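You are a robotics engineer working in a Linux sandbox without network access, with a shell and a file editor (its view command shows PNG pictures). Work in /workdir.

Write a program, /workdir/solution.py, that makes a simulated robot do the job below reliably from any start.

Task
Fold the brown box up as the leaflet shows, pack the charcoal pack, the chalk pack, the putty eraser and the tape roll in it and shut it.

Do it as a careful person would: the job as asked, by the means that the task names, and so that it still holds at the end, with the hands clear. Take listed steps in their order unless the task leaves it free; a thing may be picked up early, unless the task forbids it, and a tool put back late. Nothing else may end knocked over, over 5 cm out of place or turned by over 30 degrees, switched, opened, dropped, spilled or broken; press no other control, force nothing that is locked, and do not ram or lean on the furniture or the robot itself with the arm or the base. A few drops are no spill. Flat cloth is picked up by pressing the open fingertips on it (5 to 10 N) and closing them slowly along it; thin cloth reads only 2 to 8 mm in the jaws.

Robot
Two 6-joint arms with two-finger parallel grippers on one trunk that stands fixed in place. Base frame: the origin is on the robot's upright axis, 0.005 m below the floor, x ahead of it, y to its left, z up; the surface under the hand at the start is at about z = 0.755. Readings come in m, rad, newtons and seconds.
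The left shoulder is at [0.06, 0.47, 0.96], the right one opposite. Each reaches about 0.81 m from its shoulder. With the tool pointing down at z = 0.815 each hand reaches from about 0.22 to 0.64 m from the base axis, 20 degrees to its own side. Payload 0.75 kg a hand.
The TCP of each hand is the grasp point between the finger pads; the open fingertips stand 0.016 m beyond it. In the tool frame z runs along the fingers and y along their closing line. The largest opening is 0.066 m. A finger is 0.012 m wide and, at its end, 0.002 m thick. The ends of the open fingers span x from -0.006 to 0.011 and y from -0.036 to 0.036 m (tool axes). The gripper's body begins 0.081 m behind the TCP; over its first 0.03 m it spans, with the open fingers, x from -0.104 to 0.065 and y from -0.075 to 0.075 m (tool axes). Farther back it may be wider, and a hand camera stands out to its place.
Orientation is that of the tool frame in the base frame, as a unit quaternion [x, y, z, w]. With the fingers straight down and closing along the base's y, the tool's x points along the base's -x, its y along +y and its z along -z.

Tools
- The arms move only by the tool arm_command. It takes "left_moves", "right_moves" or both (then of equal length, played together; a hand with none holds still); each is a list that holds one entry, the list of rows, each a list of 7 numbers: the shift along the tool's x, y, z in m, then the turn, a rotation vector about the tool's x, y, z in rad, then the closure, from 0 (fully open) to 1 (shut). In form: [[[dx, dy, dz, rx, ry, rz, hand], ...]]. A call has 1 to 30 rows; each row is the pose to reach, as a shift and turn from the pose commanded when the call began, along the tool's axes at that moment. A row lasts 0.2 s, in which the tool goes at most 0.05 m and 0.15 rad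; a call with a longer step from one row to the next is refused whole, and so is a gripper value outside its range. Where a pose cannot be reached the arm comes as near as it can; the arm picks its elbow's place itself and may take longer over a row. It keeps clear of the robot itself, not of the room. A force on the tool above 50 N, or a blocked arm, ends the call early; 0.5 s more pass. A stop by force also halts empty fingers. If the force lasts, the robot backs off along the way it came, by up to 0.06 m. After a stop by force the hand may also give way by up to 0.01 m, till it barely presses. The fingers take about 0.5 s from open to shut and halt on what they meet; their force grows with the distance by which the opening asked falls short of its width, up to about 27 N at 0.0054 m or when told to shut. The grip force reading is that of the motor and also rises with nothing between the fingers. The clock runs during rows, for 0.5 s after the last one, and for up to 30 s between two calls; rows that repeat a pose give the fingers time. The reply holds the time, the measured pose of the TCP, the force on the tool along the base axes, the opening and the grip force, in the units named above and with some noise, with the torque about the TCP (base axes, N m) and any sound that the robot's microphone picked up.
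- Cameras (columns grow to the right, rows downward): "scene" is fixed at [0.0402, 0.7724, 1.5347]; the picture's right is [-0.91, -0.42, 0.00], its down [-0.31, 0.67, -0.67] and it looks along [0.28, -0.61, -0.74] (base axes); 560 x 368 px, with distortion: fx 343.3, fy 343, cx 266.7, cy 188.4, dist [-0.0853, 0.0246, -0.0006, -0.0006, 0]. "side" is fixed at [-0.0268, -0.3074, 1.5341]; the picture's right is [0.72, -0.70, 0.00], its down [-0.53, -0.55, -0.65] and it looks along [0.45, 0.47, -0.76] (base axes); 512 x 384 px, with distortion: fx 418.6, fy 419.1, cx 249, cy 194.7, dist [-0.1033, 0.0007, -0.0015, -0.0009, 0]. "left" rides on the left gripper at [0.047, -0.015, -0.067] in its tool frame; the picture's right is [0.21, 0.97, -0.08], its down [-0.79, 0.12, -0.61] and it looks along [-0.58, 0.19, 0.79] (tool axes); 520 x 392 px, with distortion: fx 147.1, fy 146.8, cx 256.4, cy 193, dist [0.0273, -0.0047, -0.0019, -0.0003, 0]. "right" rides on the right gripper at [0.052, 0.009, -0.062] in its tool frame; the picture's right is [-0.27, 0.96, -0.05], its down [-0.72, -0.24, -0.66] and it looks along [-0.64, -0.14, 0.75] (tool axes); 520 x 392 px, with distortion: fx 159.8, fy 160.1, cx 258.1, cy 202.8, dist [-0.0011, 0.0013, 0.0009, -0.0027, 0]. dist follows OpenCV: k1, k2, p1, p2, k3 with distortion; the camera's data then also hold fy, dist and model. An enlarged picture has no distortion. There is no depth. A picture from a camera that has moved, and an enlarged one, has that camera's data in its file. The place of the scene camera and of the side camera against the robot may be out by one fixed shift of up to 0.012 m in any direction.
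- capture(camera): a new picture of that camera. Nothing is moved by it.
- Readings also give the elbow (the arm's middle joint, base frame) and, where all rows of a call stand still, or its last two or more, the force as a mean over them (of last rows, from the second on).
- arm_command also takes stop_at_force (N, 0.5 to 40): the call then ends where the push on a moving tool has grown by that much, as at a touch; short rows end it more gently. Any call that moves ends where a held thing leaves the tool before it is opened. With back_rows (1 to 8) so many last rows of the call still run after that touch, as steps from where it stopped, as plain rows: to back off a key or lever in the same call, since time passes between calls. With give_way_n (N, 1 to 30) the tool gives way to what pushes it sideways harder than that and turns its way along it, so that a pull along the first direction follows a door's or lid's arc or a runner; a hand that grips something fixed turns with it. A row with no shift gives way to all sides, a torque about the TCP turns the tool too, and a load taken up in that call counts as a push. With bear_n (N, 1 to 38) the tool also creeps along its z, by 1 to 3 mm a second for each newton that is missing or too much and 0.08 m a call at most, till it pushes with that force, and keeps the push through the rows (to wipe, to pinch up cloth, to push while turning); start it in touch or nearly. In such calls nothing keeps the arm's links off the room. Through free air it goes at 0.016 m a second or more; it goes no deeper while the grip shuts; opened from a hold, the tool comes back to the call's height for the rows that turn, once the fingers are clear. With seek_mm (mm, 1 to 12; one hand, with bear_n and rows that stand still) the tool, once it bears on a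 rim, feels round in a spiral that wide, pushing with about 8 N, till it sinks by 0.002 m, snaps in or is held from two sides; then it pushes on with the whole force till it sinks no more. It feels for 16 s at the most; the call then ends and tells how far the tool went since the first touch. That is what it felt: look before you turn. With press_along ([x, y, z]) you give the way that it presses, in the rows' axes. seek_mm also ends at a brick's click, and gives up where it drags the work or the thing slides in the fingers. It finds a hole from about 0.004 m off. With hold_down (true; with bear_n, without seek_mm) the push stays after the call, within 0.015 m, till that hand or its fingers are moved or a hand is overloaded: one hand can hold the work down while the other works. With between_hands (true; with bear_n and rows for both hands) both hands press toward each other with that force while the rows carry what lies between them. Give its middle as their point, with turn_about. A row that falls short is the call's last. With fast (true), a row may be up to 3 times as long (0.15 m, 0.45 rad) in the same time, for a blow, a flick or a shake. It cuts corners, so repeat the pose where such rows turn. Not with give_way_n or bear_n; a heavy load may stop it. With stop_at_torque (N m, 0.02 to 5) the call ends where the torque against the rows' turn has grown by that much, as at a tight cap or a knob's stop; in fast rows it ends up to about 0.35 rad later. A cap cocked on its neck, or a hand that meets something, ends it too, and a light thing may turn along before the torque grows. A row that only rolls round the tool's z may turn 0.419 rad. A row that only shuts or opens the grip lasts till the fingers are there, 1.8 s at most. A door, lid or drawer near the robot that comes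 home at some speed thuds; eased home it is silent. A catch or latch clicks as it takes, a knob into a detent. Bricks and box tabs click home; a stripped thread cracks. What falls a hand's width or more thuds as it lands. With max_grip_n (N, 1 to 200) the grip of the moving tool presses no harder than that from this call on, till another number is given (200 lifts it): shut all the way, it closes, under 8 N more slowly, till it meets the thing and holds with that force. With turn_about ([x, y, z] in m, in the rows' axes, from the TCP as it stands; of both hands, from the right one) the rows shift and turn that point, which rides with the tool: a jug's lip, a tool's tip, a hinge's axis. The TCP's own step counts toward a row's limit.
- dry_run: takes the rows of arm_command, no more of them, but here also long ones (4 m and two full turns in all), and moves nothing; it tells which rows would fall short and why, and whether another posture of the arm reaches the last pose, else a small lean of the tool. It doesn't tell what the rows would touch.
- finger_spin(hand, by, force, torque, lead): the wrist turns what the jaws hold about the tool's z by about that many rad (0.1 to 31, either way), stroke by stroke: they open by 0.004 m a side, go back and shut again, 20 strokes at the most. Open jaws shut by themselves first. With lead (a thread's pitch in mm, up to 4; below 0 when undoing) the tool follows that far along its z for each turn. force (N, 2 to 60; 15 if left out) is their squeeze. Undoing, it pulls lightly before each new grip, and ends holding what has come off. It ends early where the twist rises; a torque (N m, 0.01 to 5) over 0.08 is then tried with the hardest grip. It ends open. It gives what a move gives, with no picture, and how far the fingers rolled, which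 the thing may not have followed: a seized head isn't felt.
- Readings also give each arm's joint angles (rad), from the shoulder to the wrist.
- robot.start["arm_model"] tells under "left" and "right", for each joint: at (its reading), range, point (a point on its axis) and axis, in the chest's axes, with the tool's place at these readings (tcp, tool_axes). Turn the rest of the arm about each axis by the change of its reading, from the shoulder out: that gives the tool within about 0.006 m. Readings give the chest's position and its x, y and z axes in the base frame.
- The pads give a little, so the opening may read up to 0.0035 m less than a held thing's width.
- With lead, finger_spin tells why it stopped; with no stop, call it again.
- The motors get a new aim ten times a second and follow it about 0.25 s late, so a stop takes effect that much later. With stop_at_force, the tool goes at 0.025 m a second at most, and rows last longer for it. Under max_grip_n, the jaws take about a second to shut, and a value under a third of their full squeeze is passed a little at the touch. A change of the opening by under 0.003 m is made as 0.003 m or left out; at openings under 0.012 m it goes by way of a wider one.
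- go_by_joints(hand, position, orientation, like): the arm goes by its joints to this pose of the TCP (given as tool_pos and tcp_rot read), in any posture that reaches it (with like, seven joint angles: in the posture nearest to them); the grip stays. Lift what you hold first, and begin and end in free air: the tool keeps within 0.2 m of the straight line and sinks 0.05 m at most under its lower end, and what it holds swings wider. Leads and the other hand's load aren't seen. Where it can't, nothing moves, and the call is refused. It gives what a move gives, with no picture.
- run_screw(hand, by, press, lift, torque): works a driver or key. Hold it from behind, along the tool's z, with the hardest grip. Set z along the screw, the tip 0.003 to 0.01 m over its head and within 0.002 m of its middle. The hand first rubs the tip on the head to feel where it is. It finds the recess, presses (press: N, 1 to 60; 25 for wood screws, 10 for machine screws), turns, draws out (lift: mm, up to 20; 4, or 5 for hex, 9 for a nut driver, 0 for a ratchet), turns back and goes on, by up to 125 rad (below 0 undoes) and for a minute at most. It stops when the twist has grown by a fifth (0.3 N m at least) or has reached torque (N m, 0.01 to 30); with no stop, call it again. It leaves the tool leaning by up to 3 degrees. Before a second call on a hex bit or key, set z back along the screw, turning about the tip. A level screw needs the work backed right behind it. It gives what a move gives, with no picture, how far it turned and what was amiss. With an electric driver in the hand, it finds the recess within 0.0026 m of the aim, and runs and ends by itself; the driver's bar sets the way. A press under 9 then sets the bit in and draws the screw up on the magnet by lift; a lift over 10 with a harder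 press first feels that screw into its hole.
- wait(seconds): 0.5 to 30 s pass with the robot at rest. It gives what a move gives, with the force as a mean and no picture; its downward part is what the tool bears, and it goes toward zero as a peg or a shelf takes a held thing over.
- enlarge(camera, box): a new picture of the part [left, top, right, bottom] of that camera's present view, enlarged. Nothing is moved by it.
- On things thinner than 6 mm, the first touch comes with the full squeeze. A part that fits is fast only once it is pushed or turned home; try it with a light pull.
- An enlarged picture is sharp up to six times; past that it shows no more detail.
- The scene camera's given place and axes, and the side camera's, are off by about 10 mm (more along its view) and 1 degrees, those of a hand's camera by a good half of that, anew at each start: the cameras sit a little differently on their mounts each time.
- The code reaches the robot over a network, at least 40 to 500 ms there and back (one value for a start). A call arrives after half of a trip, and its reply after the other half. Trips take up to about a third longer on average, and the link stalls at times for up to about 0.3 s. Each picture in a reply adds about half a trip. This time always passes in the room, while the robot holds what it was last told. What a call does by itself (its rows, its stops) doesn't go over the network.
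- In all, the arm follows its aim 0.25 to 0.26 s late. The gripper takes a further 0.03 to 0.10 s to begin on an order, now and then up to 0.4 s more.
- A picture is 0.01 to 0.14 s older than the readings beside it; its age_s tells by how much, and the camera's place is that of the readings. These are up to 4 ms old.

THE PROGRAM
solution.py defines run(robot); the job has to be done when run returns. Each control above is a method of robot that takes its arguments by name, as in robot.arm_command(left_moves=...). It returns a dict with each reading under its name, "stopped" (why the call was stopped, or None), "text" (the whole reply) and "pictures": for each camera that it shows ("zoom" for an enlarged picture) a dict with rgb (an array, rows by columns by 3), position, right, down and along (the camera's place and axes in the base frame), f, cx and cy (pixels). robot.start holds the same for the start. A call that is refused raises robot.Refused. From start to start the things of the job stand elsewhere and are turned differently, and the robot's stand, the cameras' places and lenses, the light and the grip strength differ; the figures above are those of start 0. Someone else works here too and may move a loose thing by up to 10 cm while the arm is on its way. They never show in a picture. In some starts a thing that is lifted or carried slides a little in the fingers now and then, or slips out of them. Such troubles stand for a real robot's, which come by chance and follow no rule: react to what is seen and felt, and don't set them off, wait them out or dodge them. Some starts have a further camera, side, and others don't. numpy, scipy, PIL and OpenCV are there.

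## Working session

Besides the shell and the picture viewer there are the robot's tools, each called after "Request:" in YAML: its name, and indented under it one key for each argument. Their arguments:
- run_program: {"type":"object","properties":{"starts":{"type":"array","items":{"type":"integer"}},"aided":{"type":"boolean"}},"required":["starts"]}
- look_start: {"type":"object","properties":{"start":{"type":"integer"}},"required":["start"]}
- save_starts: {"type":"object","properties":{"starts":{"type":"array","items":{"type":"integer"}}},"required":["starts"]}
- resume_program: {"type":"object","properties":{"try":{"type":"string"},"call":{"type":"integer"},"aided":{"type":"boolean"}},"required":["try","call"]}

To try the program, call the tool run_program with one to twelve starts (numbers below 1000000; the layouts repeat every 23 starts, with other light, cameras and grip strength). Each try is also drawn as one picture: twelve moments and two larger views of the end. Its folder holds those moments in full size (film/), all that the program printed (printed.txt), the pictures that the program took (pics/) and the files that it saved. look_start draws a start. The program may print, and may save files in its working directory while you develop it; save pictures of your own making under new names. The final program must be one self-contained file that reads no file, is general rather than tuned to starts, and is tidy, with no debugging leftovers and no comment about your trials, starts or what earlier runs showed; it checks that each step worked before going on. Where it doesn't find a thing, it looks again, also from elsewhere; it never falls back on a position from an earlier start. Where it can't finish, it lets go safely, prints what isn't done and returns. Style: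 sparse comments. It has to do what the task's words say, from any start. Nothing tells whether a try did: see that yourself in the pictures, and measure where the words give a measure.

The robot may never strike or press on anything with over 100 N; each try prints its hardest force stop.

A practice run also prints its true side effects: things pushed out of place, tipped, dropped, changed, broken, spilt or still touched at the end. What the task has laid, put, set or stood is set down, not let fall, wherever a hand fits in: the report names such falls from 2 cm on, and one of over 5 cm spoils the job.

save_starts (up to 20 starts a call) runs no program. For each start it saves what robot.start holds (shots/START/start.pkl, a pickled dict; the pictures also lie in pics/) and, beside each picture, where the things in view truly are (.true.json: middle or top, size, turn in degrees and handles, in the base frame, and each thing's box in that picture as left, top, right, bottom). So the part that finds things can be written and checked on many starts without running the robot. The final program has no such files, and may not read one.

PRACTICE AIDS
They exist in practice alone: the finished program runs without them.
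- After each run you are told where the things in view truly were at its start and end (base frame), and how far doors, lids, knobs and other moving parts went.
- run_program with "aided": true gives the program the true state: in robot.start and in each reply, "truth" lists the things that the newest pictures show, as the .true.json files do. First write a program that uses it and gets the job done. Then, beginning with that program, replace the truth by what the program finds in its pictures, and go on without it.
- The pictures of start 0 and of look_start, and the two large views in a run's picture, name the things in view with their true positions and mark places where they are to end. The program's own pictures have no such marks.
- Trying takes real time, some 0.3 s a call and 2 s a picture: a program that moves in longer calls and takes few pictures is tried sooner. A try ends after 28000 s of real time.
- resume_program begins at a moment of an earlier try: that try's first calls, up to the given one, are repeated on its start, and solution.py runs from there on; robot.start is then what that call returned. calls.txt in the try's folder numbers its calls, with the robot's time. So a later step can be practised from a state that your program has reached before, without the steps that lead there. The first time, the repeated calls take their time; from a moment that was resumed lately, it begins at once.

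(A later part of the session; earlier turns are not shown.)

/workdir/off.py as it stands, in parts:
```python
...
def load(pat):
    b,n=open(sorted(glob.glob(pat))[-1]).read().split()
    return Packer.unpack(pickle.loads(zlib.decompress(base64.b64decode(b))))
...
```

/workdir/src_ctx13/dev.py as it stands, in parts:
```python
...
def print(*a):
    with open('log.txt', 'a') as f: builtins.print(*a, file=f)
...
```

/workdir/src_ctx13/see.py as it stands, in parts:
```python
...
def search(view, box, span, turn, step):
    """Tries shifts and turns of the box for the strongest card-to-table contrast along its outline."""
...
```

```bash
cd /workdir && sed -n 1,200p src/dev.py
```

```text
import pickle, base64, zlib, io, os, re
from PIL import Image
np.set_printoptions(suppress=True, linewidth=200, precision=1)
import builtins
def print(*a):
    with open('log.txt', 'a') as f: builtins.print(*a, file=f)
def tip(J, a, f=-1): return apply(inv(J.box.T) @ a.tool, TIP + EY * f * a.opening / 2) * 1000
def brief(J, a, tag='', f=-1):
    print(f"#{J.rig.robot.n} {tag} {tip(J,a,f).round(1).tolist()} F{(J.box.T[:3,:3].T@a.force).round().astype(int).tolist()} o{a.opening*1000:.1f} {J.rig.robot.state()}".replace(', ', ','))
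SHORT = {'left side': ('side', -1), 'right side': ('side', 1), 'left front ear': ('front ear', -1), 'right front ear': ('front ear', 1),
         'front wall': 'front', 'wall top': 'top', 'inner wall': 'inner', 'left back ear': ('back ear', -1), 'right back ear': ('back ear', 1),
         'back wall': 'back', 'lid': 'lid', 'left lid wing': ('wing', -1), 'right lid wing': ('wing', 1), 'lid flap': 'flap'}
def abbr(k):
    return k if isinstance(k, str) else ''.join(w[0] for w in k[0].split()) + '-+'[k[1] > 0]
def fmt(angles):
    return ' '.join(f'{abbr(k)}={v:.0f}' for k, v in angles.items() if abs(v) > 1.5)
class Spy:
    def __init__(s, robot):
        s.r = robot; s.start = robot.start; s.Refused = robot.Refused; s.n = 0; s.th = {}; s.ang = {}; s.fresh = {}; s.k = 0; s.shown = {}; s.rec = []; s.J = None; s.take(robot.start)
    def take(s, r):
        s.fresh = {}
        for t in r.get('truth', []):
            s.th[t['name']] = t
            if 'moves' in t and t['name'][10:] in SHORT: s.ang[SHORT[t['name'][10:]]] = s.fresh[SHORT[t['name'][10:]]] = t['now']
    def box(s):
        b = s.th['brown box']; return Box(pose(rot(EZ * b['yaw'] * DEG), b['centre']), dict(s.ang))
    def state(s):
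        b = s.th.get('brown box')
        if not b: return ''
        return f"box {[round(x*1000) for x in b['centre']]} {b['yaw']:.0f} t{b['tilt']} " + s.changed()
    def changed(s):
        new = {k: s.fresh[k] for k in NAMES if k in s.fresh and abs(s.fresh[k] - s.shown.get(k, 0)) > 1.5}; s.shown.update(new)
        return ' '.join(f'{abbr(k)}={v:.0f}' for k, v in new.items())
    def __getattr__(s, name):
        def f(**k):
            s.n += 1
            if s.rec and s.rec[-1][0] == s.n - 1: s.rec[-1][1].update({a.name: a.command for a in s.J.rig.arms.values()})
            r = getattr(s.r, name)(**k); s.take(r)
            s.last = r
            if s.J and name == 'arm_command':
                s.rec.append((s.n, {a.name: a.command for a in s.J.rig.arms.values()}, {x: y for x, y in r.items() if x not in ('pictures', 'truth', 'text')}))
                if s.n % 5 == 0: pickle.dump(s.rec, open('rec.pkl', 'wb'))
            odd = [l for l in r['text'].split('\n') if not re.match(r'(left_|right_|chest|time_s|taken|left joints|right joints|[\d.]+ times|every row|stops so far)', l)]
            if odd: print(f'  #{s.n} !', ' | '.join(odd)[:300])
            return r
        return f
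def note(J, tag=''):
    r = J.rig
    o = ' '.join(f"{a.name[0]}: e{(J.box.T[:3,:3].T@a.error()[:3]*1000).round().astype(int).tolist()} fz{a.force[2]:.0f} o{a.opening*1000:.1f}" for a in r.arms.values() if a.aim is not None and a.tool[2,3]<J.box.T[2,3]+0.29)
    print(f'#{r.robot.n} {tag} {o} | {r.robot.state()}'.replace(', ', ','))
def snap(J, tag, P=None, half=0.16, cams=('scene', 'side')):
    spy = J.rig.robot
    for cam in cams:
        if cam in ('left', 'right'):
            p = spy.capture(camera=cam)['pictures'][cam]
        elif cam in J.fixed:
            c = J.fixed[cam]; Q = J.box.T[:3, 3] + 0.03 * EZ if P is None else P
            x, y = c.project(Q); h = half / np.linalg.norm(Q - c.T[:3, 3]) * c.focal[0]
            H, W = c.rgb.shape[:2]
            p = spy.enlarge(camera=cam, box=[max(0, int(x - h)), max(0, int(y - h * .7)), min(W, int(x + h)), min(H, int(y + h * .7))])['pictures']['zoom']
        else: continue
        Image.fromarray(p['rgb']).save(f's{spy.n:03d}_{tag}_{cam}.png')
def checkpoint(J, tag):
    spy = J.rig.robot; J.rig.robot = None; J.rig.heard = 'click' * ('click' in J.rig.heard)
    import copy
    K = copy.deepcopy(J); J.rig.robot = spy
    for c in K.fixed.values():
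        for a, v in list(vars(c).items()):
            if isinstance(v, np.ndarray) and v.size > 1e4: setattr(c, a, np.zeros(v.shape[:2] + (0,)))
    open(f'ck_{tag}.txt', 'w').write(base64.b64encode(zlib.compress(pickle.dumps(Packer.pack(K)))).decode() + f' {spy.n}')
    print(f'CHECKPOINT {tag} call {spy.n}')
class Packer:
    @staticmethod
    def pack(o):
        f = io.BytesIO()
        class P(pickle.Pickler):
            def persistent_id(s, x):
                return x.__name__ if isinstance(x, type) and globals().get(x.__name__) is x and x.__module__ == Packer.__module__ else None
        P(f).dump(o); return f.getvalue()
    @staticmethod
    def unpack(b):
        class U(pickle.Unpickler):
            def persistent_load(s, n): return globals()[n]
        o = U(io.BytesIO(b)).load()
        for a in o.rig.arms.values() if hasattr(o, 'rig') else ():
            if not hasattr(a, 'camera'): a.camera = np.array([60, -15 if a.name == 'left' else 14, -72]) * MM
        return o
def restore(spy):
    b, n = CHECK.split()
    J = Packer.unpack(pickle.loads(zlib.decompress(base64.b64decode(b)))); J.rig.robot = spy; spy.n = int(n); spy.J = J
    return J
Mover.chance = np.random.default_rng(0)
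def overlay(view, box, name):
    im = view.rgb.copy()
    _, _, px, _, bk = box.contour(view)
    for p, b in zip(px, bk): im[int(round(p[1])), int(round(p[0]))] = (255, 0, 255) if b else (0, 255, 0)
    Image.fromarray(im).save(name)
def flow(J, first=0, last=99, tries=6):
    import traceback
    if first == 0: J.wake()
    for i, (task, step, doubts) in enumerate(J.steps()):
        if not first <= i <= last: continue
        def f():
            try: step()
            except Trouble as e:
                print(f'#{J.rig.robot.n} TROUBLE {i} {e} @', ' '.join(f'{x.name}:{x.lineno}' for x in traceback.extract_tb(e.__traceback__)[1:4])); raise
        J.persist(f, doubts, tries)
        if isinstance(J.rig.robot, Spy): checkpoint(J, f'{i:02d}')
def run(robot):
    import traceback
    spy = Spy(robot)
    J = restore(spy) if CHECK else Job(spy)
    spy.J = J
    try: experiment(J, J.rig, J.rig.left, J.rig.right, spy)
    except Trouble as e: print('#END GAVE UP', e)
    except Exception: print('#END CRASH', traceback.format_exc()[-700:])
    pickle.dump(spy.rec, open('rec.pkl', 'wb'))
    checkpoint(J, 'end')
ITEMS = {'charcoal pack': 'charcoal pack', 'chalk pack': 'chalk pack', 'putty eraser': 'putty eraser', 'tape roll': 'tape roll'}
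def true_things(J):
    spy = J.rig.robot
    J.things = {k: Thing(J.frame @ pose(rot(EZ * spy.th[k]['yaw'] * DEG), spy.th[k]['centre']), np.array(spy.th[k]['size']), k == 'tape roll') for k in ITEMS if k in spy.th}
def dump_views(J, views, name, **more):
    import copy
    vs = [copy.copy(v) for v in views]
    for v in vs: v.log = None
    open(name, 'wb').write(Packer.pack(dict(views=vs, th=dict(J.rig.robot.th), frame=J.frame, board=J.board, **more)))
real_look, real_survey = Job.look, Job.survey
USE_TRUTH = False
def dev_survey(J):
    spy = J.rig.robot; views = real_survey(J); J.frame = getattr(J, 'frame', pose())
    print(f"#{spy.n} SURVEY", (J.box.T[:3,3]*1000).round(), 'off', ((J.box.T[:3,3]-spy.box().T[:3,3])*1000).round() if spy.th else '', 'agree', round(agreement(views, J.box), 2), 'edge', np.round(J.edge,2).tolist(), 'board', (J.board.T[:2,3]*1000).round(), (J.board.size*1000).round())
    dump_views(J, views, 'survey.pkl', box=J.box)
    return views
def dev_look(J, creases, *a, **k):
    spy = J.rig.robot; guess = J.box.bent({n: np.mean(x[0]) for n, x in creases.items()}); spy.ang = {}
    views = real_look(J, creases, *a, **k); est = J.box
    if not spy.th:
        print(f"#{spy.n} LOOK {(est.T[:2,3]*1000).round().astype(int).tolist()} {rotvec(est.T[:3,:3])[2]/DEG:.0f} a{agreement(views, est):.2f} " + fmt({n: est.angles[n] for n in creases}))
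        dump_views(J, views, f'look{spy.n:04d}.pkl', guess=guess, creases=creases, true=None)
        return views
    if not hasattr(J, 'framed'): J.frame = est.T @ inv(spy.box().T); J.framed = 1
    true = Box(J.frame @ spy.box().T, guess.angles | spy.ang); true.T[2, 3] = est.T[2, 3]
    dump_views(J, views, f'look{spy.n:04d}.pkl', guess=guess, creases=creases, true=true)
    D = inv(true.T) @ est.T
    print(f"#{spy.n} LOOK {(true.T[:2,3]*1000).round().astype(int).tolist()} {spy.th['brown box']['yaw']:.0f} d{(D[:2,3]*1000).round().astype(int).tolist()} a{agreement(views, est):.2f} ".replace(', ', ',')
          + ' '.join(f'{abbr(n)}={true.angles[n]:.0f}({est.angles[n]-true.angles[n]:+.0f})' for n in NAMES if n in creases or abs(true.angles[n] - est.angles[n]) > 4))
    if USE_TRUTH:
        J.box = Box(est.T if np.linalg.norm(D[:2, 3]) < 0.004 else true.T, true.angles)
    return views
Job.look, Job.survey = dev_look, dev_survey
def traced(J):
    play = Rig.play
    def f(s, tracks, **k):
        import sys
        fr = sys._getframe(1)
        while fr.f_code.co_name in ('move', 'swing', 'nudge', 'settle', 'pause', 'follow'): fr = fr.f_back
        try: play(s, tracks, **k)
        finally:
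            if fr.f_code.co_name not in QUIET:
                for a in tracks: brief(J, a, f"{fr.f_code.co_name}:{fr.f_lineno-fr.f_code.co_firstlineno} {a.name[0]} e{(J.box.T[:3,:3].T@a.error()[:3]*1000).round().astype(int).tolist()} g{s.robot.last[a.name+'_grip_force']:.0f}", 0)
    Rig.play = f
QUIET = {'travel', 'approach', 'rise'}
def rewind(J, rec, n):
    """set the arms' state to that after call n of an earlier try"""
    _, cmds, reply = [r for r in rec if r[0] == n][0]
    for a in J.rig.arms.values():
        a.take(reply); a.command = cmds[a.name]; a.aim = a.q + a.offsets; a.trim = np.zeros(6); a.gap = a.opening
    J.rig.robot.n = n
def closeup(J, cam, P, half, tag):
    spy = J.rig.robot
    c = J.fixed[cam] if cam in J.fixed else J.snapshot(J.rig.arms[cam])
    x, y = c.project(P); h = half / np.linalg.norm(P - c.T[:3, 3]) * c.focal[0]; H, W = c.rgb.shape[:2]
    if cam not in J.fixed: Image.fromarray(c.rgb).save(f's{spy.n:03d}_{tag}_{cam}.png')
    try: p = spy.enlarge(camera=cam, box=[max(0, int(x - h)), max(0, int(y - h * .7)), min(W, int(x + h)), min(H, int(y + h * .7))])['pictures']['zoom']
    except spy.Refused: return
    Image.fromarray(p['rgb']).save(f's{spy.n:03d}_{tag}_{cam}.png')
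def chain(J):
    a = J.rig.robot.ang; b = Box(pose(), dict(a))
    p = b.point('inner', 50, -195) * 1000
    return f"({a['front']},{a['top']},{a['inner']}) tab x{p[1]+96.5:.2f} z{p[2]:.2f}"
real_find = Job.find_things
def dev_find(J, views):
    real_find(J, views); spy = J.rig.robot; out = []
    if not isinstance(spy, Spy): return
    frame = getattr(J, 'frame', None)
    if frame is None: frame = J.frame = J.box.T @ inv(spy.box().T) if spy.th else pose()
    for k in ITEMS:
        if k not in J.things: out.append(k[:4] + ' MISSING'); continue
        x = J.things[k]; s = f"{k[:4]} {(x.T[:2,3]*1000).round().astype(int).tolist()}"
        if k in spy.th:
            t = spy.th[k]; D = inv(frame @ pose(rot(EZ * t['yaw'] * DEG), t['centre'])) @ x.T
            s += f" d{np.linalg.norm(D[:2,3])*1000:.0f} z{D[2,3]*1000:.0f} {0 if x.round else wrap(rotvec(D[:3,:3])[2],math.pi)/DEG:.0f}°" + (f" TILT{t['tilt']}" if t['tilt'] > 3 else '')
        out.append(s)
    print(f'#{spy.n} THINGS', ' | '.join(out).replace(', ', ','))
    dump_views(J, views, f'things{spy.n:04d}.pkl', box=J.box, edge=J.edge)
Job.find_things = dev_find
def wrap(angle, period=2 * math.pi):
    return (angle + period / 2) % period - period / 2
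```

```bash
cd /workdir && for s in 209 210; do echo == $s; sed -n '/CHECKPOINT 16/,/CHECKPOINT 20/p' runs/095_start$s/log.txt | cut -c1-190; done; grep -h ' !' runs/095_start2{01,09,10}/log.txt | sed 's/#[0-9]*//; s/[0-9.]\+/N/g' | sort | uniq -c | sort -rn | cut -c1-220 | head
```

```text
== 209
CHECKPOINT 16 call 559
#572 LOOK [390,9] 0 d[0,0] a0.85 top=92(-9) inner=87(+8)
#578 LOOK [390,9] 0 d[0,0] a0.84 top=92(-9) inner=87(+8)
#584 THINGS char [478,-278] d6 z0 -1° | chal [392,-243] d2 z0 1° | putt [332,-239] d2 z1 -1° | tape [275,-197] d2 z0 0°
#611 LOOK [390,9] 0 d[0,0] a0.84 top=92(-9) inner=87(+8)
#617 THINGS char [478,-277] d5 z0 -1° | chal [416,20] d1 z1 -0° | putt [331,-239] d2 z1 -0° | tape [275,-197] d2 z0 0°
CHECKPOINT 17 call 617
#639 LOOK [390,9] 0 d[0,0] a0.85 top=92(-9) inner=87(+8)
#645 THINGS char [477,-277] d5 z0 -1° | chal [416,19] d1 z1 -0° | putt [331,-239] d2 z1 -0° | tape [348,-40] d1 z1 0°
CHECKPOINT 18 call 645
  #653 ! heard: crack
#669 LOOK [389,9] 0 d[1,1] a0.84 top=92(-9) inner=87(+8)
#675 THINGS char [370,51] d2 z1 -0° | chal [416,20] d1 z1 -0° | putt [331,-239] d2 z1 -0° | tape [349,-40] d1 z1 0°
CHECKPOINT 19 call 675
#697 LOOK [389,9] 0 d[1,1] a0.84 top=92(-9) inner=87(+8)
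#703 THINGS char [371,51] d1 z1 -1° | chal [416,20] d1 z1 1° | putt [429,-39] d1 z2 1° | tape [348,-40] d1 z1 0°
CHECKPOINT 20 call 703
== 210
CHECKPOINT 16 call 563
#579 LOOK [389,58] 5 d[1,0] a0.69 top=92(-7) inner=87(+8)
#585 LOOK [389,58] 5 d[1,0] a0.69 top=92(-7) inner=87(+8)
#591 THINGS char [556,-109] d2 z1 1° | chal [483,-130] d3 z-0 2° | putt [416,-105] d0 z1 1° | tape [328,-134] d1 z0 0°
  #599 ! heard: crack
#616 LOOK [389,58] 5 d[1,1] a0.67 top=92(-7) inner=87(+8)
#622 THINGS char [445,41] d2 z1 1° | chal [484,-130] d2 z-0 2° | putt [417,-105] d0 z1 2° | tape [328,-133] d1 z0 0°
CHECKPOINT 17 call 622
#641 LOOK [389,58] 5 d[1,0] a0.68 top=92(-7) inner=87(+8)
#647 THINGS char [445,41] d2 z1 1° | chal [483,-129] d2 z-0 1° | putt [417,-105] d0 z1 -0° | tape [364,108] d1 z1 0°
CHECKPOINT 18 call 647
#666 LOOK [389,58] 5 d[1,1] a0.69 top=92(-7) inner=87(+8)
#672 THINGS char [445,41] d2 z1 1° | chal [361,46] d2 z1 -0° | putt [417,-105] d0 z1 -0° | tape [364,108] d2 z1 0°
CHECKPOINT 19 call 672
#701 LOOK [389,58] 5 d[1,0] a0.67 top=92(-7) inner=87(+8)
#707 THINGS char [445,41] d2 z1 1° | chal [361,46] d1 z1 -0° | putt [355,-3] d1 z1 -0° | tape [365,109] d1 z1 0°
CHECKPOINT 20 call 707
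      7    ! stopped in row N (right hand): the held thing left the tool; the commanded pose is now the measured one
      7    ! stopped in row N (left hand): the held thing left the tool; the commanded pose is now the measured one
      3    ! heard: crack
      3    ! heard: click, click
      1    ! stopped in row N (left hand): the force on the tool passed its limit at N N (the readings are from after the stop); the commanded pose is now the measured one
```

```bash
cd /workdir && cat > t24.py <<'E'
import pickle,sys,re,glob,numpy as np
for d in sorted(sum([glob.glob(g) for g in sys.argv[1:]],[])):
    try: log=open(d+'/log.txt').read(); rec=pickle.load(open(d+'/rec.pkl','rb'))
    except Exception: continue
    a=re.search(r'CHECKPOINT 16 call (\d+)',log); b=re.search(r'CHECKPOINT 20 call (\d+)',log)
    if not a: continue
    a=int(a.group(1)); b=int(b.group(1)) if b else 99999
    cr=[int(x) for x in re.findall(r'#(\d+) ! heard: crack',log)]
    out=[]
    prev={}
    for n,c,r in rec:
        for h in ('left','right'):
            o,g=r[h+'_opening'],r[h+'_grip_force']
            if a<n<b and g>3 and o>0.01 and prev.get(h,0)<=3: out.append(f"{n}{h[0]} o{o*1000:.1f} g{g:.1f}"+(' CRACK' if n in cr else ''))
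            prev[h]=g
    print(d[5:],cr,' | '.join(out))
E
python3 t24.py 'runs/095*' 'runs/090*' 'runs/08[5-9]*'; python3 - <<'E'
import pickle
rec=pickle.load(open('/workdir/runs/095_start209/rec.pkl','rb'))
for n,c,r in rec:
    if 648<=n<=660: print(n, r['time_s'], r['right_tool_pos'], r['right_ft_force'], r['right_opening'], r['right_grip_force'])
E
```

```text
087_start119 [] 595r o34.6 g8.2 | 624r o38.4 g8.4 | 652r o53.5 g8.2 | 677r o34.7 g8.2
090_start119 [] 628r o34.6 g8.0 | 680r o38.4 g8.2 | 707r o34.7 g8.4 | 733r o53.1 g8.3
090_start133 [] 687r o36.8 g9.3 | 715r o41.9 g8.2 | 742r o47.0 g9.2 | 773r o31.7 g8.9
090_start146 [] 593r o46.7 g9.4 | 619r o48.1 g8.4 | 647r o36.5 g8.3 | 672r o34.3 g7.5 | 755r o37.5 g7.4
090_start149 [] 624r o40.8 g8.0 | 652r o30.4 g9.1 | 654r o30.4 g8.9 | 682r o40.8 g9.0 | 715r o51.2 g8.2 | 740r o40.8 g8.6
090_start150 [] 671l o41.2 g8.5 | 701r o32.7 g8.2 | 731r o43.5 g9.2 | 759l o49.5 g8.8
090_start151 [] 687r o41.2 g9.1 | 713r o34.4 g7.4 | 741l o47.6 g9.2 | 794r o49.2 g9.2
090_start153 [] 628r o32.6 g7.7 | 659r o43.7 g9.1 | 684l o47.7 g8.3 | 715r o37.0 g9.5
090_start157 [] 637l o54.9 g8.1 | 664r o34.1 g10.5 | 692r o35.4 g8.9 | 718r o39.3 g8.9
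095_start201 [767] 767l o31.4 g8.2 CRACK | 794r o40.3 g8.7 | 825l o45.4 g8.5 | 855l o53.0 g8.0
095_start204 [] 895r o34.6 g9.2 | 939l o51.1 g8.2 | 982r o38.3 g9.8 | 1027r o35.3 g9.1
095_start207 [] 808r o49.6 g8.8 | 861r o41.2 g9.1 | 896r o40.8 g9.9 | 924l o34.4 g8.5
095_start209 [653] 592r o37.6 g9.4 | 625r o47.5 g9.7 | 653r o25.5 g9.4 CRACK | 682r o44.8 g9.9
095_start210 [599] 599r o30.5 g8.3 CRACK | 627r o47.5 g8.7 | 652r o39.4 g8.6 | 677r o40.3 g8.9
648 1514.9 [0.4772, -0.2821, 0.7916] [2.0, 0.7, 4.7] 0.0524 0.0
649 1515.9 [0.4779, -0.2775, 0.7934] [-11.4, -5.5, 2.8] 0.0524 0.1
650 1517.1 [0.4785, -0.28, 0.7932] [13.9, 6.3, -6.7] 0.0524 0.0
651 1518.2 [0.4766, -0.2786, 0.793] [15.3, 5.3, -6.6] 0.0524 0.1
652 1520.6 [0.4739, -0.2787, 0.7674] [-4.2, -2.9, 5.3] 0.0524 0.0
653 1524.0 [0.4741, -0.278, 0.767] [4.5, 0.0, 9.4] 0.0255 9.4
654 1525.8 [0.4783, -0.278, 0.8244] [0.4, -0.4, -9.1] 0.0239 8.1
655 1532.5 [0.4694, -0.1204, 0.8568] [-15.4, -12.5, 0.0] 0.0239 8.2
656 1537.6 [0.3646, 0.0516, 0.8273] [-10.6, -22.1, 1.8] 0.0239 8.1
657 1539.0 [0.3648, 0.0522, 0.7914] [1.6, 3.3, 5.2] 0.0239 7.8
658 1541.5 [0.3633, 0.0508, 0.7641] [-4.8, -8.9, 4.2] 0.0239 8.0
659 1542.5 [0.3639, 0.0515, 0.7634] [-5.7, -13.5, 7.2] 0.0241 8.5
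660 1544.0 [0.3641, 0.0508, 0.7667] [-0.5, -2.3, -7.1] 0.0352 0.1
```

```bash
cd /workdir && grep -n "max_grip_n" src/*.py; cat src/shut.py; python3 - <<'E'
import json,glob
for s in (0,1,2,3,17,23,24,25,26,40):
    for f in glob.glob(f'/workdir/shots/{s}/pics/*scene*.true.json'):
        t=json.load(open(f)); t=t if isinstance(t,list) else t.get('things',t)
        print(s,[(x['name'][:5],[round(v*1000) for v in x['size']]) for x in t if x['name'] in('charcoal pack','chalk pack','putty eraser','tape roll')])
E
```

```text
src/job.py:49:        rig.move(arm, [arm.goal], gap * MM, rest=3, max_grip_n=200)
src/job.py:69:        rig.move(arm, [s.at(self.box, 1, 1.5, -1, gap - 9)], (gap - 24) * MM, push=press, rest=3, max_grip_n=9)
src/job.py:86:        rig.move(arm, [s.at(self.box, x, 11, -lean, max(g, 3)) for g in gaps], gaps * MM, step=2 * MM, rest=2, max_grip_n=22)
src/job.py:148:        rig.move(arm, [arm.goal], 0, rest=4, max_grip_n=11)
src/job.py:160:        self.rig.move(arm, [T], 0, rest=4, max_grip_n=22)
src/job.py:167:        self.rig.move(arm, [raised(arm.goal, abs((gap - arm.opening) * arm.goal[2, 1]) / 2 / MM + 1)], gap, step=3 * MM, rest=2, max_grip_n=22)
src/job.py:238:        rig.move(arm, poses[1:2], 0, rest=5, max_grip_n=22)
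src/job.py:277:        rig.move(arm, poses[2:5], step=4 * MM, push=self.way(0, 1.5, 0), max_grip_n=12)
src/job.py:299:            rig.move(arm, [option[0].at(self.box, gap - 1.5, 17, roll, gap)], 2 * MM, step=2 * MM, push=-3 * EZ, rest=3, max_grip_n=force)
src/job.py:307:        rig.move(arm, [arm.goal], push=-4 * EZ, rest=1, max_grip_n=6 if arm.opening < 10.5 * MM else 11)
src/job.py:376:        rig.move(arm, [tipped(s, there, a, min(a / 3, 2)) for a in np.linspace(0, most, 12)], max_grip_n=200)
src/job.py:390:        rig.move(arm, [T], 0, rest=5, max_grip_n=22)
src/job.py:432:        rig.move(arm, poses[6:], step=3 * MM, push=-12 * EZ, rest=1, max_grip_n=12)
src/pack.py:153:            rig.move(arm, [T], 0, rest=6, max_grip_n=10)


class Closer(Loader):
    def ajar(self, opening, flap=None):
        """The box with its lid this many degrees short of shut."""
        return self.box.bent({'back': min(180 - opening, 90), 'lid': max(90 - opening, 0), 'flap': flap or self.box.angles['flap']})

    def on_lid(self, s, opening, off=0):
        place = self.ajar(opening).point('lid', 0, np.interp(opening, (40, 110), (255, 300)), -1.5 - off)
        x, _, z = apply(inv(self.box.crease('back')), place) / MM
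        return s.at(self.box, x, z, np.interp(opening, (25, 90, 155), (-25, -38, -62)), 0)

    def on_flap(self, s, roll, opening, flap, off=0):
        """The lower fingertip lies on the flap, the upper one covers the lid."""
        reach = np.interp(opening, (8, 13), (22, 25))
        x, _, z = apply(inv(self.box.crease('front')), self.ajar(opening, flap).point('flap', 0, 324 + reach, -1.5 - off)) / MM
        gap = (reach * math.sin(flap * DEG) + np.interp(flap, (75, 90), (4, 2))) / math.sin((opening - roll) * DEG)
        return s.at(self.box, x, z, roll, gap, -1), gap * MM

    def tuck_flap(self):
        """The left hand brings the lid over and backs the box up, while the right one bends the flap in behind the front wall."""
        rig, left, right = self.rig, self.left, self.right
        first, rest = 180 - self.box.angles['back'] - self.box.angles['lid'], self.box.angles['flap']

        def pushing(s):
            return [backed(self.on_lid(s, first, 22), 35), self.on_lid(s, first, 22)] + [self.on_lid(s, a) for a in (*np.linspace(first, 40, 10), 20)]

        def catching(grip):
            return [self.on_flap(*grip, *stage)[0] for stage in ((24, rest, 20), (23, rest, 6), (19, rest + 3))]

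        def backing(option):
            s, roll = option
            return [s.at(self.box, x, z, roll, 0) for x, z in ((-22, 75), (-22, 36), (-2.5, 36), (120, 85), (120, 64), (120, 48))]

        poses = pushing(self.steady(self.ridge_holds((0, -30)), stances('back', [0]), pushing, Box(self.box.T)))
        self.travel(left, poses[0], 0)
        rig.move(left, poses[1:-1])
        rig.move(right, [raised(right.goal, 12), backed(raised(right.goal, 12), 60)], step=5 * MM)
        rig.move(left, poses[-1:], step=5 * MM)
        self.box = self.ajar(20)
        options = [(cost - roll / 12, (s, roll)) for cost, s in stances('front', (0, -20), (0, 10, -10)) for roll in range(-20, -61, -5)]
        grip = self.choose(right, options, catching, 35 * MM)
        poses = catching(grip)
        self.travel(right, poses[0], self.on_flap(*grip, 19, rest)[1])
        rig.move(right, poses[1:2])
        rig.settle(right)
        rig.move(right, poses[2:], step=3 * MM)
        self.rise(left, 40)
        options = [(cost + abs(roll + 40) / 60, (s, roll)) for cost, s in stances('back', [grip[0].along]) for roll in (-30, -40, -50)]
        behind = backing(self.choose(left, options, backing, 0))
        self.travel(left, behind[0], 0)
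        rig.move(left, behind[1:2])
        rig.settle(left)
        rig.move(left, behind[2:3], step=3 * MM)
        self.box = self.box.bent({'back': 48, 'lid': 45})  # where the lid springs to if it gets away
        for opening, flap in [*zip(np.linspace(19, 16, 8), np.linspace(rest + 6, 106, 8)), (15, 107), (13.5, 107), (12, 106), (10, 104), (8, 102)]:
            push = self.way(0, 3.5 * min((flap - rest) / (100 - rest), 1))
            rig.steer({right: (*self.on_flap(*grip, opening, flap), push), left: (behind[2], 0, -push)})
            if (right.command - right.read - left.command + left.read)[:3, 3] @ self.way(0, 1) > 30 * MM:
                raise Trouble('the flap does not go in')
        rig.move(right, [right.goal])
        rig.move(left, behind[1::-1] + behind[3:4], step=7 * MM)
        rig.move(left, behind[4:5], step=3 * MM)
        rig.move(right, [pose(None, self.way(0, v, w) * MM) @ right.goal for v, w in ((-8, 3), (-30, 20))], step=3 * MM)
        rig.move(left, behind[5:], step=3 * MM, push=-4 * EZ)
        self.box = self.ajar(3, 90)
        self.withdraw(right)
        self.dwell(10)
        self.withdraw(left)

    def press_lid(self):
        arm, spot = self.left, self.at(0, -62, 46.5)
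        T = self.choose(arm, [(abs(turn) / 900, self.leaning(arm, spot, turn)) for turn in (0, 90, -90)], lambda T: [raised(T, 70), T], 0)
        self.approach(arm, T, 0, 70, 40)
        for force in (2, 4, 6, 9, 12, 16):
            if arm.error()[2] > -1 * MM:
                break
            self.rig.move(arm, [T], push=-force * EZ, rest=1)
        self.dwell(5)
        self.box = self.ajar(0, 88)
        self.withdraw(arm)

    def shut(self):
        tucked = False
        for _ in range(7):
            self.look({'back': (range(8, 91, 8), 3), 'lid': (45, 20), 'flap': (60, 25)}, ['base'])
            opening = 180 - self.box.angles['back'] - self.box.angles['lid']
            if tucked and opening < 6:
                return
            tucked = opening < 10
            if tucked:
                self.press_lid()
            elif self.box.angles['flap'] < 50 or opening > 168:
                self.fold_flap()
            else:
                self.tuck_flap()
        raise Trouble('the lid does not stay shut')
0 [('charc', [108, 35, 17]), ('chalk', [88, 41, 17]), ('putty', [41, 32, 17]), ('tape ', [50, 50, 18])]
1 [('charc', [112, 36, 18]), ('chalk', [87, 41, 17]), ('putty', [42, 32, 18]), ('tape ', [53, 53, 19])]
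2 [('charc', [98, 32, 17]), ('chalk', [81, 38, 18]), ('putty', [45, 35, 16]), ('tape ', [49, 49, 18])]
3 [('charc', [111, 36, 17]), ('chalk', [85, 40, 18]), ('putty', [41, 32, 17]), ('tape ', [48, 48, 18])]
17 [('charc', [112, 36, 19]), ('chalk', [87, 41, 17]), ('putty', [46, 36, 16]), ('tape ', [54, 54, 20])]
23 [('charc', [108, 35, 17]), ('chalk', [88, 41, 17]), ('putty', [41, 32, 17]), ('tape ', [50, 50, 18])]
24 [('charc', [112, 36, 18]), ('chalk', [87, 41, 17]), ('putty', [42, 32, 18]), ('tape ', [53, 53, 19])]
25 [('charc', [98, 32, 17]), ('chalk', [81, 38, 18]), ('putty', [45, 35, 16]), ('tape ', [49, 49, 18])]
26 [('charc', [111, 36, 17]), ('chalk', [85, 40, 18]), ('putty', [41, 32, 17]), ('tape ', [48, 48, 18])]
40 [('charc', [112, 36, 19]), ('chalk', [87, 41, 17]), ('putty', [46, 36, 16]), ('tape ', [54, 54, 20])]
```

```bash
cd /workdir && sed -n 1,40p src/things.py; sed -n '1,/CHECKPOINT 01/p' runs/095_start205/log.txt | cut -c1-170 | head -70
```

```text
class Thing:
    def __init__(self, T, size, round=False):
        self.T, self.size, self.round = T, np.array(size, float), round

    def distance(self, points):
        local = np.abs(apply(inv(self.T), points))
        if self.round:
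            local = np.c_[np.hypot(local[:, 0], local[:, 1]), 0 * local[:, 1], local[:, 2]]
        return np.linalg.norm(np.maximum(local - self.size / 2, 0), axis=1)

    def outline(self):
        if self.round:
            return np.array([(math.cos(a), math.sin(a), 1) for a in np.arange(24) * 15 * DEG]) * self.size / 2
        return np.array(list(product((-1, 0, 1), (-1, 1), [1]))) * self.size / 2


def grid(low, high, step, z):
    return np.stack(np.meshgrid(np.arange(low[0], high[0], step), np.arange(low[1], high[1], step), [z]), -1)[:, :, 0]


def white_of(view, box):
    """The log colour of the table in this view."""
    points = grid((0.28, -0.4), (0.62, 0.6), 6 * MM, box.T[2, 3])
    log = sample(view.log, view.project(points))[view.sees(points)]
    log = log if len(log) > 50 else view.log.reshape(-1, 3)
    low, high = np.percentile(log.min(1), (75, 95))
    return np.median(log[(log.min(1) >= low) & (log.min(1) <= high)], 0)


def vote(views, box, points, measure):
    total, weight = np.zeros((2,) + points.shape[:2])
    for view in views:
        seen = view.sees(points)
        total += seen * measure(*np.moveaxis(sample(view.log, view.project(points)) - white_of(view, box), 2, 0))
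        weight += seen
    return (total / np.maximum(weight, 1)).astype(np.float32)


#46 THINGS char [658,-212] d1 z-1 -0° | chal [565,-229] d1 z0 -0° | putt [475,-268] d1 z0 -0° | tape [414,-239] d2 z-1 0°
#119 LOOK [478,167] 14 d[0,0] a0.87 
#119 SURVEY [478. 167. 755.] off [2. 0. 1.] agree 0.86 edge [0.32, 0.0] board [ 527. -240.] [344. 123.   8.]
CHECKPOINT 00 call 119
  #132 ! stopped in row 10 (left hand): the held thing left the tool; the commanded pose is now the measured one
#143 LOOK [428,235] 0 d[0,0] a0.68 s-=1(-2)
  #155 ! stopped in row 11 (left hand): the held thing left the tool; the commanded pose is now the measured one
#166 LOOK [429,234] 0 d[0,0] a0.68 s-=1(-2)
  #179 ! stopped in row 11 (left hand): the held thing left the tool; the commanded pose is now the measured one
#190 LOOK [428,235] 0 d[0,0] a0.67 s-=0(-2) be-=7(-7)
  #203 ! stopped in row 15 (left hand): the held thing left the tool; the commanded pose is now the measured one
#214 LOOK [427,234] -1 d[1,0] a0.67 s-=5(-3) be-=8(-8)
#250 TROUBLE 1 the box is not to be seen @ raise_side:1394 dev_look:2260 look:1231
#END GAVE UP the box is not to be seen
CHECKPOINT end call 349
```

```bash
cd /workdir && sed -n 1,232p src/job.py
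```

```text
CURLED_ANYHOW = {'front': (range(33, 91, 7), 3), 'top': ((6, 22, 42, 82), 6), 'inner': (75, 13)}


class Folder(Watcher):
    def __init__(self, robot):
        super().__init__(robot)
        self.keeps = 0.59

    def dwell(self, seconds):
        self.rig.take(self.rig.robot.wait(seconds=seconds))

    def carry(self, goal, lift=0):
        """Slides the box, held in the left hand, to a better place."""
        start, grip = self.box.T, inv(self.box.T) @ raised(self.left.goal, lift)
        P = apply(inv(start), placed(self.box.frames()[EDGE_PANEL], EDGE_POINT))[::4]
        needed, path = min(self.board_distance(apply(start, P)), 15 * MM), []
        for s in np.linspace(0, 1, 7)[1:]:
            T = blend(start, goal, s)
            while self.board_distance(apply(T, P)) < needed:
                T[1, 3] += 3 * MM
            path.append(T @ grip)
        self.rig.move(self.left, path, step=8 * MM)
        self.box = Box(goal, self.box.angles)

    def roll_up(self, name, roll, push, lift=0):
        """Turns the left hand, and with it the clamped panel, about the crease, and lets go."""
        arm, rig, C, T = self.left, self.rig, self.box.crease(name), self.left.goal

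        def turned(angle, height):
            return raised(turn_about(C[:3, 3], C[:3, 1] * angle * DEG) @ T, height)

        rig.move(arm, [turned(a, lift * min(a / 30, 1)) for a in range(5, roll + 1, 5)], step=5 * MM, push=push, rest=12)
        rig.move(arm, [turned(roll - 18, lift / 2)], step=5 * MM, push=push)
        rig.move(arm, [turned(roll - 20, 2)], 52 * MM, rest=1)
        rig.move(arm, [turned(0, 8), turned(0, 75)])

    def pry(self, name):
        """Lifts a flat side by its back ear, gripped edge to edge. With the outer fingertip against the ear, the inner one is over the slit."""
        arm, rig, angle = self.left, self.rig, max(self.box.angles[name], 0) * DEG
        gap = 40.2 * math.cos(angle) - 2.3 * math.sin(angle) + self.chance.uniform(-0.5, 0.3)
        options = [(cost + (55 - roll) / 60, (s, roll)) for cost, s in stances(name, [112], (0, 6, -6)) for roll in (55, 45, 35, 25)]
        here, there = self.box, Box(self.station(FRONT_STATION))
        s, roll = self.choose(arm, options, lambda o: [o[0].at(box, 0, z, t, gap) for box, z, t in (
            (here, 60, -3), (here, 2, -3), (there, 2, 0), (there, 2, o[1] / 2), (there, 6, o[1]))])
        self.approach(arm, s.at(here, 0.5, 1.5, -2.6, gap), (gap + 16) * MM)
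        rig.move(arm, [arm.goal], push=-4 * EZ, rest=1)
        rig.move(arm, [arm.goal], gap * MM, rest=3, max_grip_n=200)
        rig.move(arm, [s.at(here, 3, -1.5, 0, gap)], step=1 * MM, push=-4 * EZ)
        rig.move(arm, [arm.goal], push=-11 * EZ, rest=1)
        rig.move(arm, [arm.goal], (gap - 9) * MM, push=-11 * EZ, rest=3)
        if abs(arm.opening / MM - gap + 2) > 2.5:
            rig.move(arm, [raised(arm.goal, 60)], 50 * MM)
            return 0
        self.carry(there.T, 1)
        self.roll_up(name, roll, -2 * EZ, 2)
        return roll

    def lever(self, name):
        """Raises a lifted side further: one fingertip pins the crease, the other clamps the cut edge."""
        arm, rig, press = self.left, self.rig, -12 * EZ
        x, _, z = apply(inv(self.box.crease(name)), self.box.point(name, name[1] * 136.5, 0)) / MM
        gap = 7 - x + min(z / 6, 3)
        options = [(cost + (50 - roll) / 40, (s, roll)) for cost, s in stances(name, (0, 35, -35, 70, -70)) for roll in (50, 40, 30)]
        s, roll = self.choose(arm, options, lambda o: [o[0].at(self.box, 2, z, t, gap) for z, t in ((60, 0), (2, 0), (2, o[1] / 2), (12, o[1]))])
        self.approach(arm, s.at(self.box, 2, 1.5, -1, gap), gap * MM)
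        rig.move(arm, [arm.goal], push=press, rest=1)
        rig.move(arm, [s.at(self.box, 1, 1.5, -1, gap - 9)], (gap - 24) * MM, push=press, rest=3, max_grip_n=9)
        self.roll_up(name, roll, press)
        return self.box.angles[name] + roll

    def bend_over(self, name):
        """Takes a half-raised side between the fingers and bends it well past upright, as it springs back."""
        arm, rig = self.left, self.rig
        options = [(cost + abs(lean - 15) / 30, (s, lean)) for cost, s in stances(name, (0, 35, -35, 70, -70))
                   for lean in (5, 10, 15, 20) if self.box.angles[name] + lean > 60]
        found = next(self.ranked(arm, options, lambda o: [o[0].at(self.box, 2, z, -o[1], 42) for z in (70, 12)]
                                 + [o[0].gripping(self.box, 16, a) for a in (100, 134)], 30 * MM), None)
        if found is None:
            return self.lever(name)
        s, lean = found
        self.approach(arm, s.at(self.box, 2, 14, -lean, 42), 42 * MM)
        x = 1.5 - 11 * math.tan((lean + 2) * DEG)
        gaps = np.array([30, 24, 18, 14, 10, 6, 3, 0])
        rig.move(arm, [s.at(self.box, x, 11, -lean, max(g, 3)) for g in gaps], gaps * MM, step=2 * MM, rest=2, max_grip_n=22)
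        rig.move(arm, [s.gripping(self.box, 11.5, 85)], step=5 * MM)
        self.box = self.box.bent({name: 85})
        self.carry(self.station(FRONT_STATION))
        rig.move(arm, [s.gripping(self.box, 11.5, a, 5) for a in (100, 115, 125, 135)], step=5 * MM)
        self.dwell(10)
        rig.move(arm, [s.gripping(self.box, 11.5, a, 0) for a in (120, 100, 86)], step=5 * MM)
        self.let_go(arm, 36)
        return 135

    def raise_side(self, name):
        for _ in range(12):
            reached = self.pry(name) if self.box.angles[name] < 12 else self.bend_over(name)
            self.look({name: (max(self.keeps * reached, self.box.angles[name]), 14)})
            if reached == 135 and self.box.angles[name] > 66:
                return
        raise Trouble('a side does not stay up')

    def ridge_holds(self, places, height=47):
        """The side of the shut fingers lies on the doubled front wall; their tips would slide off it."""
        return [(cost + abs(roll + 58) / 60, s.at(self.box, 22, height - 15 * math.tan((66 + roll) * DEG), roll, 0))
                for cost, s in stances('front', places, (0, 12, -12, 24, -24)) for roll in (-45, -52, -58, -66)]

    def flat_holds(self, side):
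        arm = self.right
        holds = [(abs(turn) / 900 + abs(swing) / 300, self.leaning(arm, p, turn, least, rot(EZ * swing * DEG) @ self.toward_shoulder(arm, p)))
                 for p in [self.at(side * u, -182, 1.5) for u in (70, 35, 0, -35)]
                 for least in (0, 15, 30, 45) for turn in (0, 70, -70, 140, -140) for swing in (0, 40, -40)]
        return [(cost + 1 + T[2, 2], T) for cost, T in holds]

    def steady(self, holds, options, poses_of, box=None):
        """Picks one of the options for the left hand, and has the right one hold the box down out of its way."""
        self.park(self.left)
        self.park(self.right)
        option, T = self.choose_both(self.left, options, poses_of, holds, lambda T: [T, raised(T, 50)], box=box)
        self.press_on(self.right, [(0, T)])
        return option

    def press_on(self, arm, holds, force=10):
        T = self.choose(arm, holds, lambda T: [T], 0, Box(self.box.T))
        self.approach(arm, T, 0)
        self.rig.move(arm, [T], push=-force * EZ, rest=1)

    def withdraw(self, arm):
        self.rise(arm, 50)
        self.park(arm)

    def turn_ear(self, name):
        arm, rig, side = self.left, self.rig, name[1]
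        end = side * (1 if name[0] == 'back ear' else -1)
        first, most = self.box.angles[name], min(86 / self.keeps, 155)

        def held(angle, flip, tilt, lift=0):
            T = endwise(self.box, name, side * (8 + lift), end, 35, angle, flip)
            tip, closing = apply(T, TIP), T[:3, 1]
            return turn_about(tip, 0.7 * np.cross(closing, closing * [1, 1, 0])) @ turn_about(tip, closing * tilt * DEG) @ T

        sweep = np.linspace(first, most, 16)
        grip = self.steady(self.flat_holds(-side) if name[0] == 'front ear' else self.ridge_holds((-30, -60)),
                           [(abs(tilt) / 40, (flip, tilt)) for flip in (1, -1) for tilt in (0, 10, -10, 20, -20)],
                           lambda g: [held(first, *g, 50)] + [held(a, *g) for a in sweep[::3]])
        self.approach(arm, held(first, *grip), 24 * MM, 45, 18)
        rig.move(arm, [arm.goal], 0, rest=4, max_grip_n=11)
        rig.move(arm, [held(a, *grip) for a in sweep])
        self.dwell(10)
        rest = most * self.keeps
        rig.move(arm, [held(a, *grip) for a in np.linspace(most, rest + 3, 7)])
        rig.move(arm, [arm.goal], 22 * MM, rest=2)
        self.rise(arm, 55)
        self.withdraw(self.right)
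        self.confirm(name, 76, {name: (rest, 20)})

    def grasp(self, arm, T):
        self.approach(arm, T, 30 * MM, 65, 38)
        self.rig.move(arm, [T], 0, rest=4, max_grip_n=22)
        if not 1 * MM < arm.opening < 13 * MM:
            raise Trouble('a wall of the box is not in the fingers')

    def open_upward(self, arm, gap):
        """Takes the push off first, and keeps the lower fingertip of a leaning hand from meeting the table."""
        self.rig.move(arm, [raised(arm.goal, 3)])
        self.rig.move(arm, [raised(arm.goal, abs((gap - arm.opening) * arm.goal[2, 1]) / 2 / MM + 1)], gap, step=3 * MM, rest=2, max_grip_n=22)

    def let_go(self, arm, gap=30):
        self.rig.move(arm, [arm.goal], gap * MM, rest=2)
        self.rise(arm)

    def bring_to(self, wish, tolerance=25 * MM):
        """Takes the box by a raised side and slides it to where the next step is within reach."""
        here, there = self.box, Box(self.station(wish), self.box.angles)
        move = inv(here.T) @ there.T
        if np.linalg.norm(move[:3, 3]) + 0.1 * abs(move[0, 1]) < tolerance:
            return
        options = [(cost + side / 5, s) for side in (-1, 1) for cost, s in stances(('side', side), (30, 0, 60, -30, -60))]
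        self.park(self.right)
        s = self.choose(self.left, options, lambda s: [s.gripping(box, r, 89, 0) for box in (here, there) for r in (85, 22)], 30 * MM, Box(here.T))
        self.grasp(self.left, s.gripping(here, 22, here.angles[s.name], 0))
        self.carry(there.T)
        self.let_go(self.left)
        self.look({})

    def raise_front(self):
        """The left hand lifts the box by its near side, the right one gets under the front wall and pushes it up."""
        arm, rig, side = self.right, self.rig, ('side', -1)
        arc = [(-108, 4), (-84, 4), (-77, 17), (-62, 39), (-44, 54), (-24, 63), (-8, 64), (5, 63)]

        def path(option):
            s, rolls = option
            poses = [s.at(self.box, x, z, np.interp(x, (-88, 0), rolls), 0) for x, z in arc]
            return [raised(poses[0], 50)] + poses

        options = [(abs(tilt) / 100 + abs(along + 76) / 200 + abs(a + 45) / 100 + abs(b + 45) / 100, (Stance('front', along, flip, tilt), (a, b)))
                   for along in (-74, -50) for flip in (1, -1) for tilt in (0, 12, -12, 24, -24)
                   for a, b in ((-45, -45), (-35, -45), (-35, -58), (-30, -70))]
        self.park(self.left)
        poses = path(self.choose(arm, options, path, 0))
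        s = self.choose(self.left, stances(side, (20, 45, 70)), lambda s: [s.gripping(self.box, r, 85) for r in (80, 22)], 26 * MM,
                        beside=[arm.solve(T) for T in poses])
        self.approach(arm, poses[1], 0)
        self.grasp(self.left, s.gripping(self.box, 22, self.box.angles[side], 0))
        upright = s.gripping(self.box, 22, 88, 3)
        rig.move(self.left, [upright, raised(upright, 28)], step=5 * MM)
        rig.move(arm, poses[2:3], step=5 * MM)
        rig.move(self.left, [upright], step=5 * MM, push=-3 * EZ)
        rig.move(arm, poses[3:], step=5 * MM, push=self.way(0, 2, 0))
        self.dwell(10)
        rig.move(arm, poses[:4:-1] + [backed(poses[5], 45)], step=5 * MM)
        self.park(arm)
        self.let_go(self.left)
        self.confirm('front', 43, {'front': (52, 10), 'top': (5, 5), 'inner': (1, 3)})

    def curled(self, angles):
        return self.box.bent(dict(zip(('front', 'top', 'inner'), angles)))

    def crease_inner(self):
        """Bends the inner wall on its own crease; only pushed, it would give at the wall's top instead."""
        arm, rig = self.left, self.rig
        rest = np.array([self.box.angles[k] for k in ('front', 'top', 'inner')])
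        front, top = min(rest[0], 30), rest[1] + 11

        def path(option):
            s, most = option
            stages = [rest + [0, 0, max(70 - rest.sum(), 0)], (front + 8, top, 50), (front, top, 75), (front, top, most - front - top)]
            poses = [s.gripping(self.curled(a), 11, a[2], 6 * (a[2] > 45)) for a in stages]
            return [backed(poses[0], 48)] + poses

        options = [(cost + (148 - most) / 20, (s, most)) for cost, s in stances('inner', (0, 15, -15)) for most in (148, 143, 138, 133)]
```

```bash
cd /workdir && cat r2.py && python3 r2.py runs/095_start205 120 136 00; python3 r2.py runs/095_start205 191 207 00;  python3 r2.py runs/095_start205 215 240 00
```

```text
# r2.py run first last [ck]
from off import *
d=glob.glob(f'runs/{sys.argv[1]}')[0]; a,b=int(sys.argv[2]),int(sys.argv[3])
J=load(d+f'/ck_{sys.argv[4] if len(sys.argv)>4 else "end"}.txt'); B=inv(J.box.T); last={}
for n,cmd,r in pickle.load(open(d+'/rec.pkl','rb')):
    if not a-1<=n<=b: continue
    o=[]
    for arm in J.rig.arms.values():
        arm.take(r); c=cmd[arm.name]
        if n>=a and (arm.name not in last or np.abs(last[arm.name]-arm.read).max()>3e-4 or np.abs(last[arm.name+'c']-c).max()>1e-6 or abs(last[arm.name+'o']-arm.opening)>1e-3):
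            o.append(f"{arm.name[0]} {(apply(B@arm.tool,TIP)*1000).round(1).tolist()} lag{(B[:3,:3]@(c-arm.read)[:3,3]*1000).round().astype(int).tolist()} F{(B[:3,:3]@arm.force).round().astype(int).tolist()} o{arm.opening*1000:.1f} g{r[arm.name+'_grip_force']:.0f}".replace(', ',','))
        last[arm.name]=arm.read; last[arm.name+'c']=c; last[arm.name+'o']=arm.opening
    if n>=a: print(n,' '.join(o))Traceback (most recent call last):
  File "/workdir/r2.py", line 3, in <module>
    d=glob.glob(f'runs/{sys.argv[1]}')[0]; a,b=int(sys.argv[2]),int(sys.argv[3])
      ~~~~~~~~~~~~~~~~~~~~~~~~~~~~~~~~^^^
IndexError: list index out of range
Traceback (most recent call last):
  File "/workdir/r2.py", line 3, in <module>
    d=glob.glob(f'runs/{sys.argv[1]}')[0]; a,b=int(sys.argv[2]),int(sys.argv[3])
      ~~~~~~~~~~~~~~~~~~~~~~~~~~~~~~~~^^^
IndexError: list index out of range
Traceback (most recent call last):
  File "/workdir/r2.py", line 3, in <module>
    d=glob.glob(f'runs/{sys.argv[1]}')[0]; a,b=int(sys.argv[2]),int(sys.argv[3])
      ~~~~~~~~~~~~~~~~~~~~~~~~~~~~~~~~^^^
IndexError: list index out of range
```

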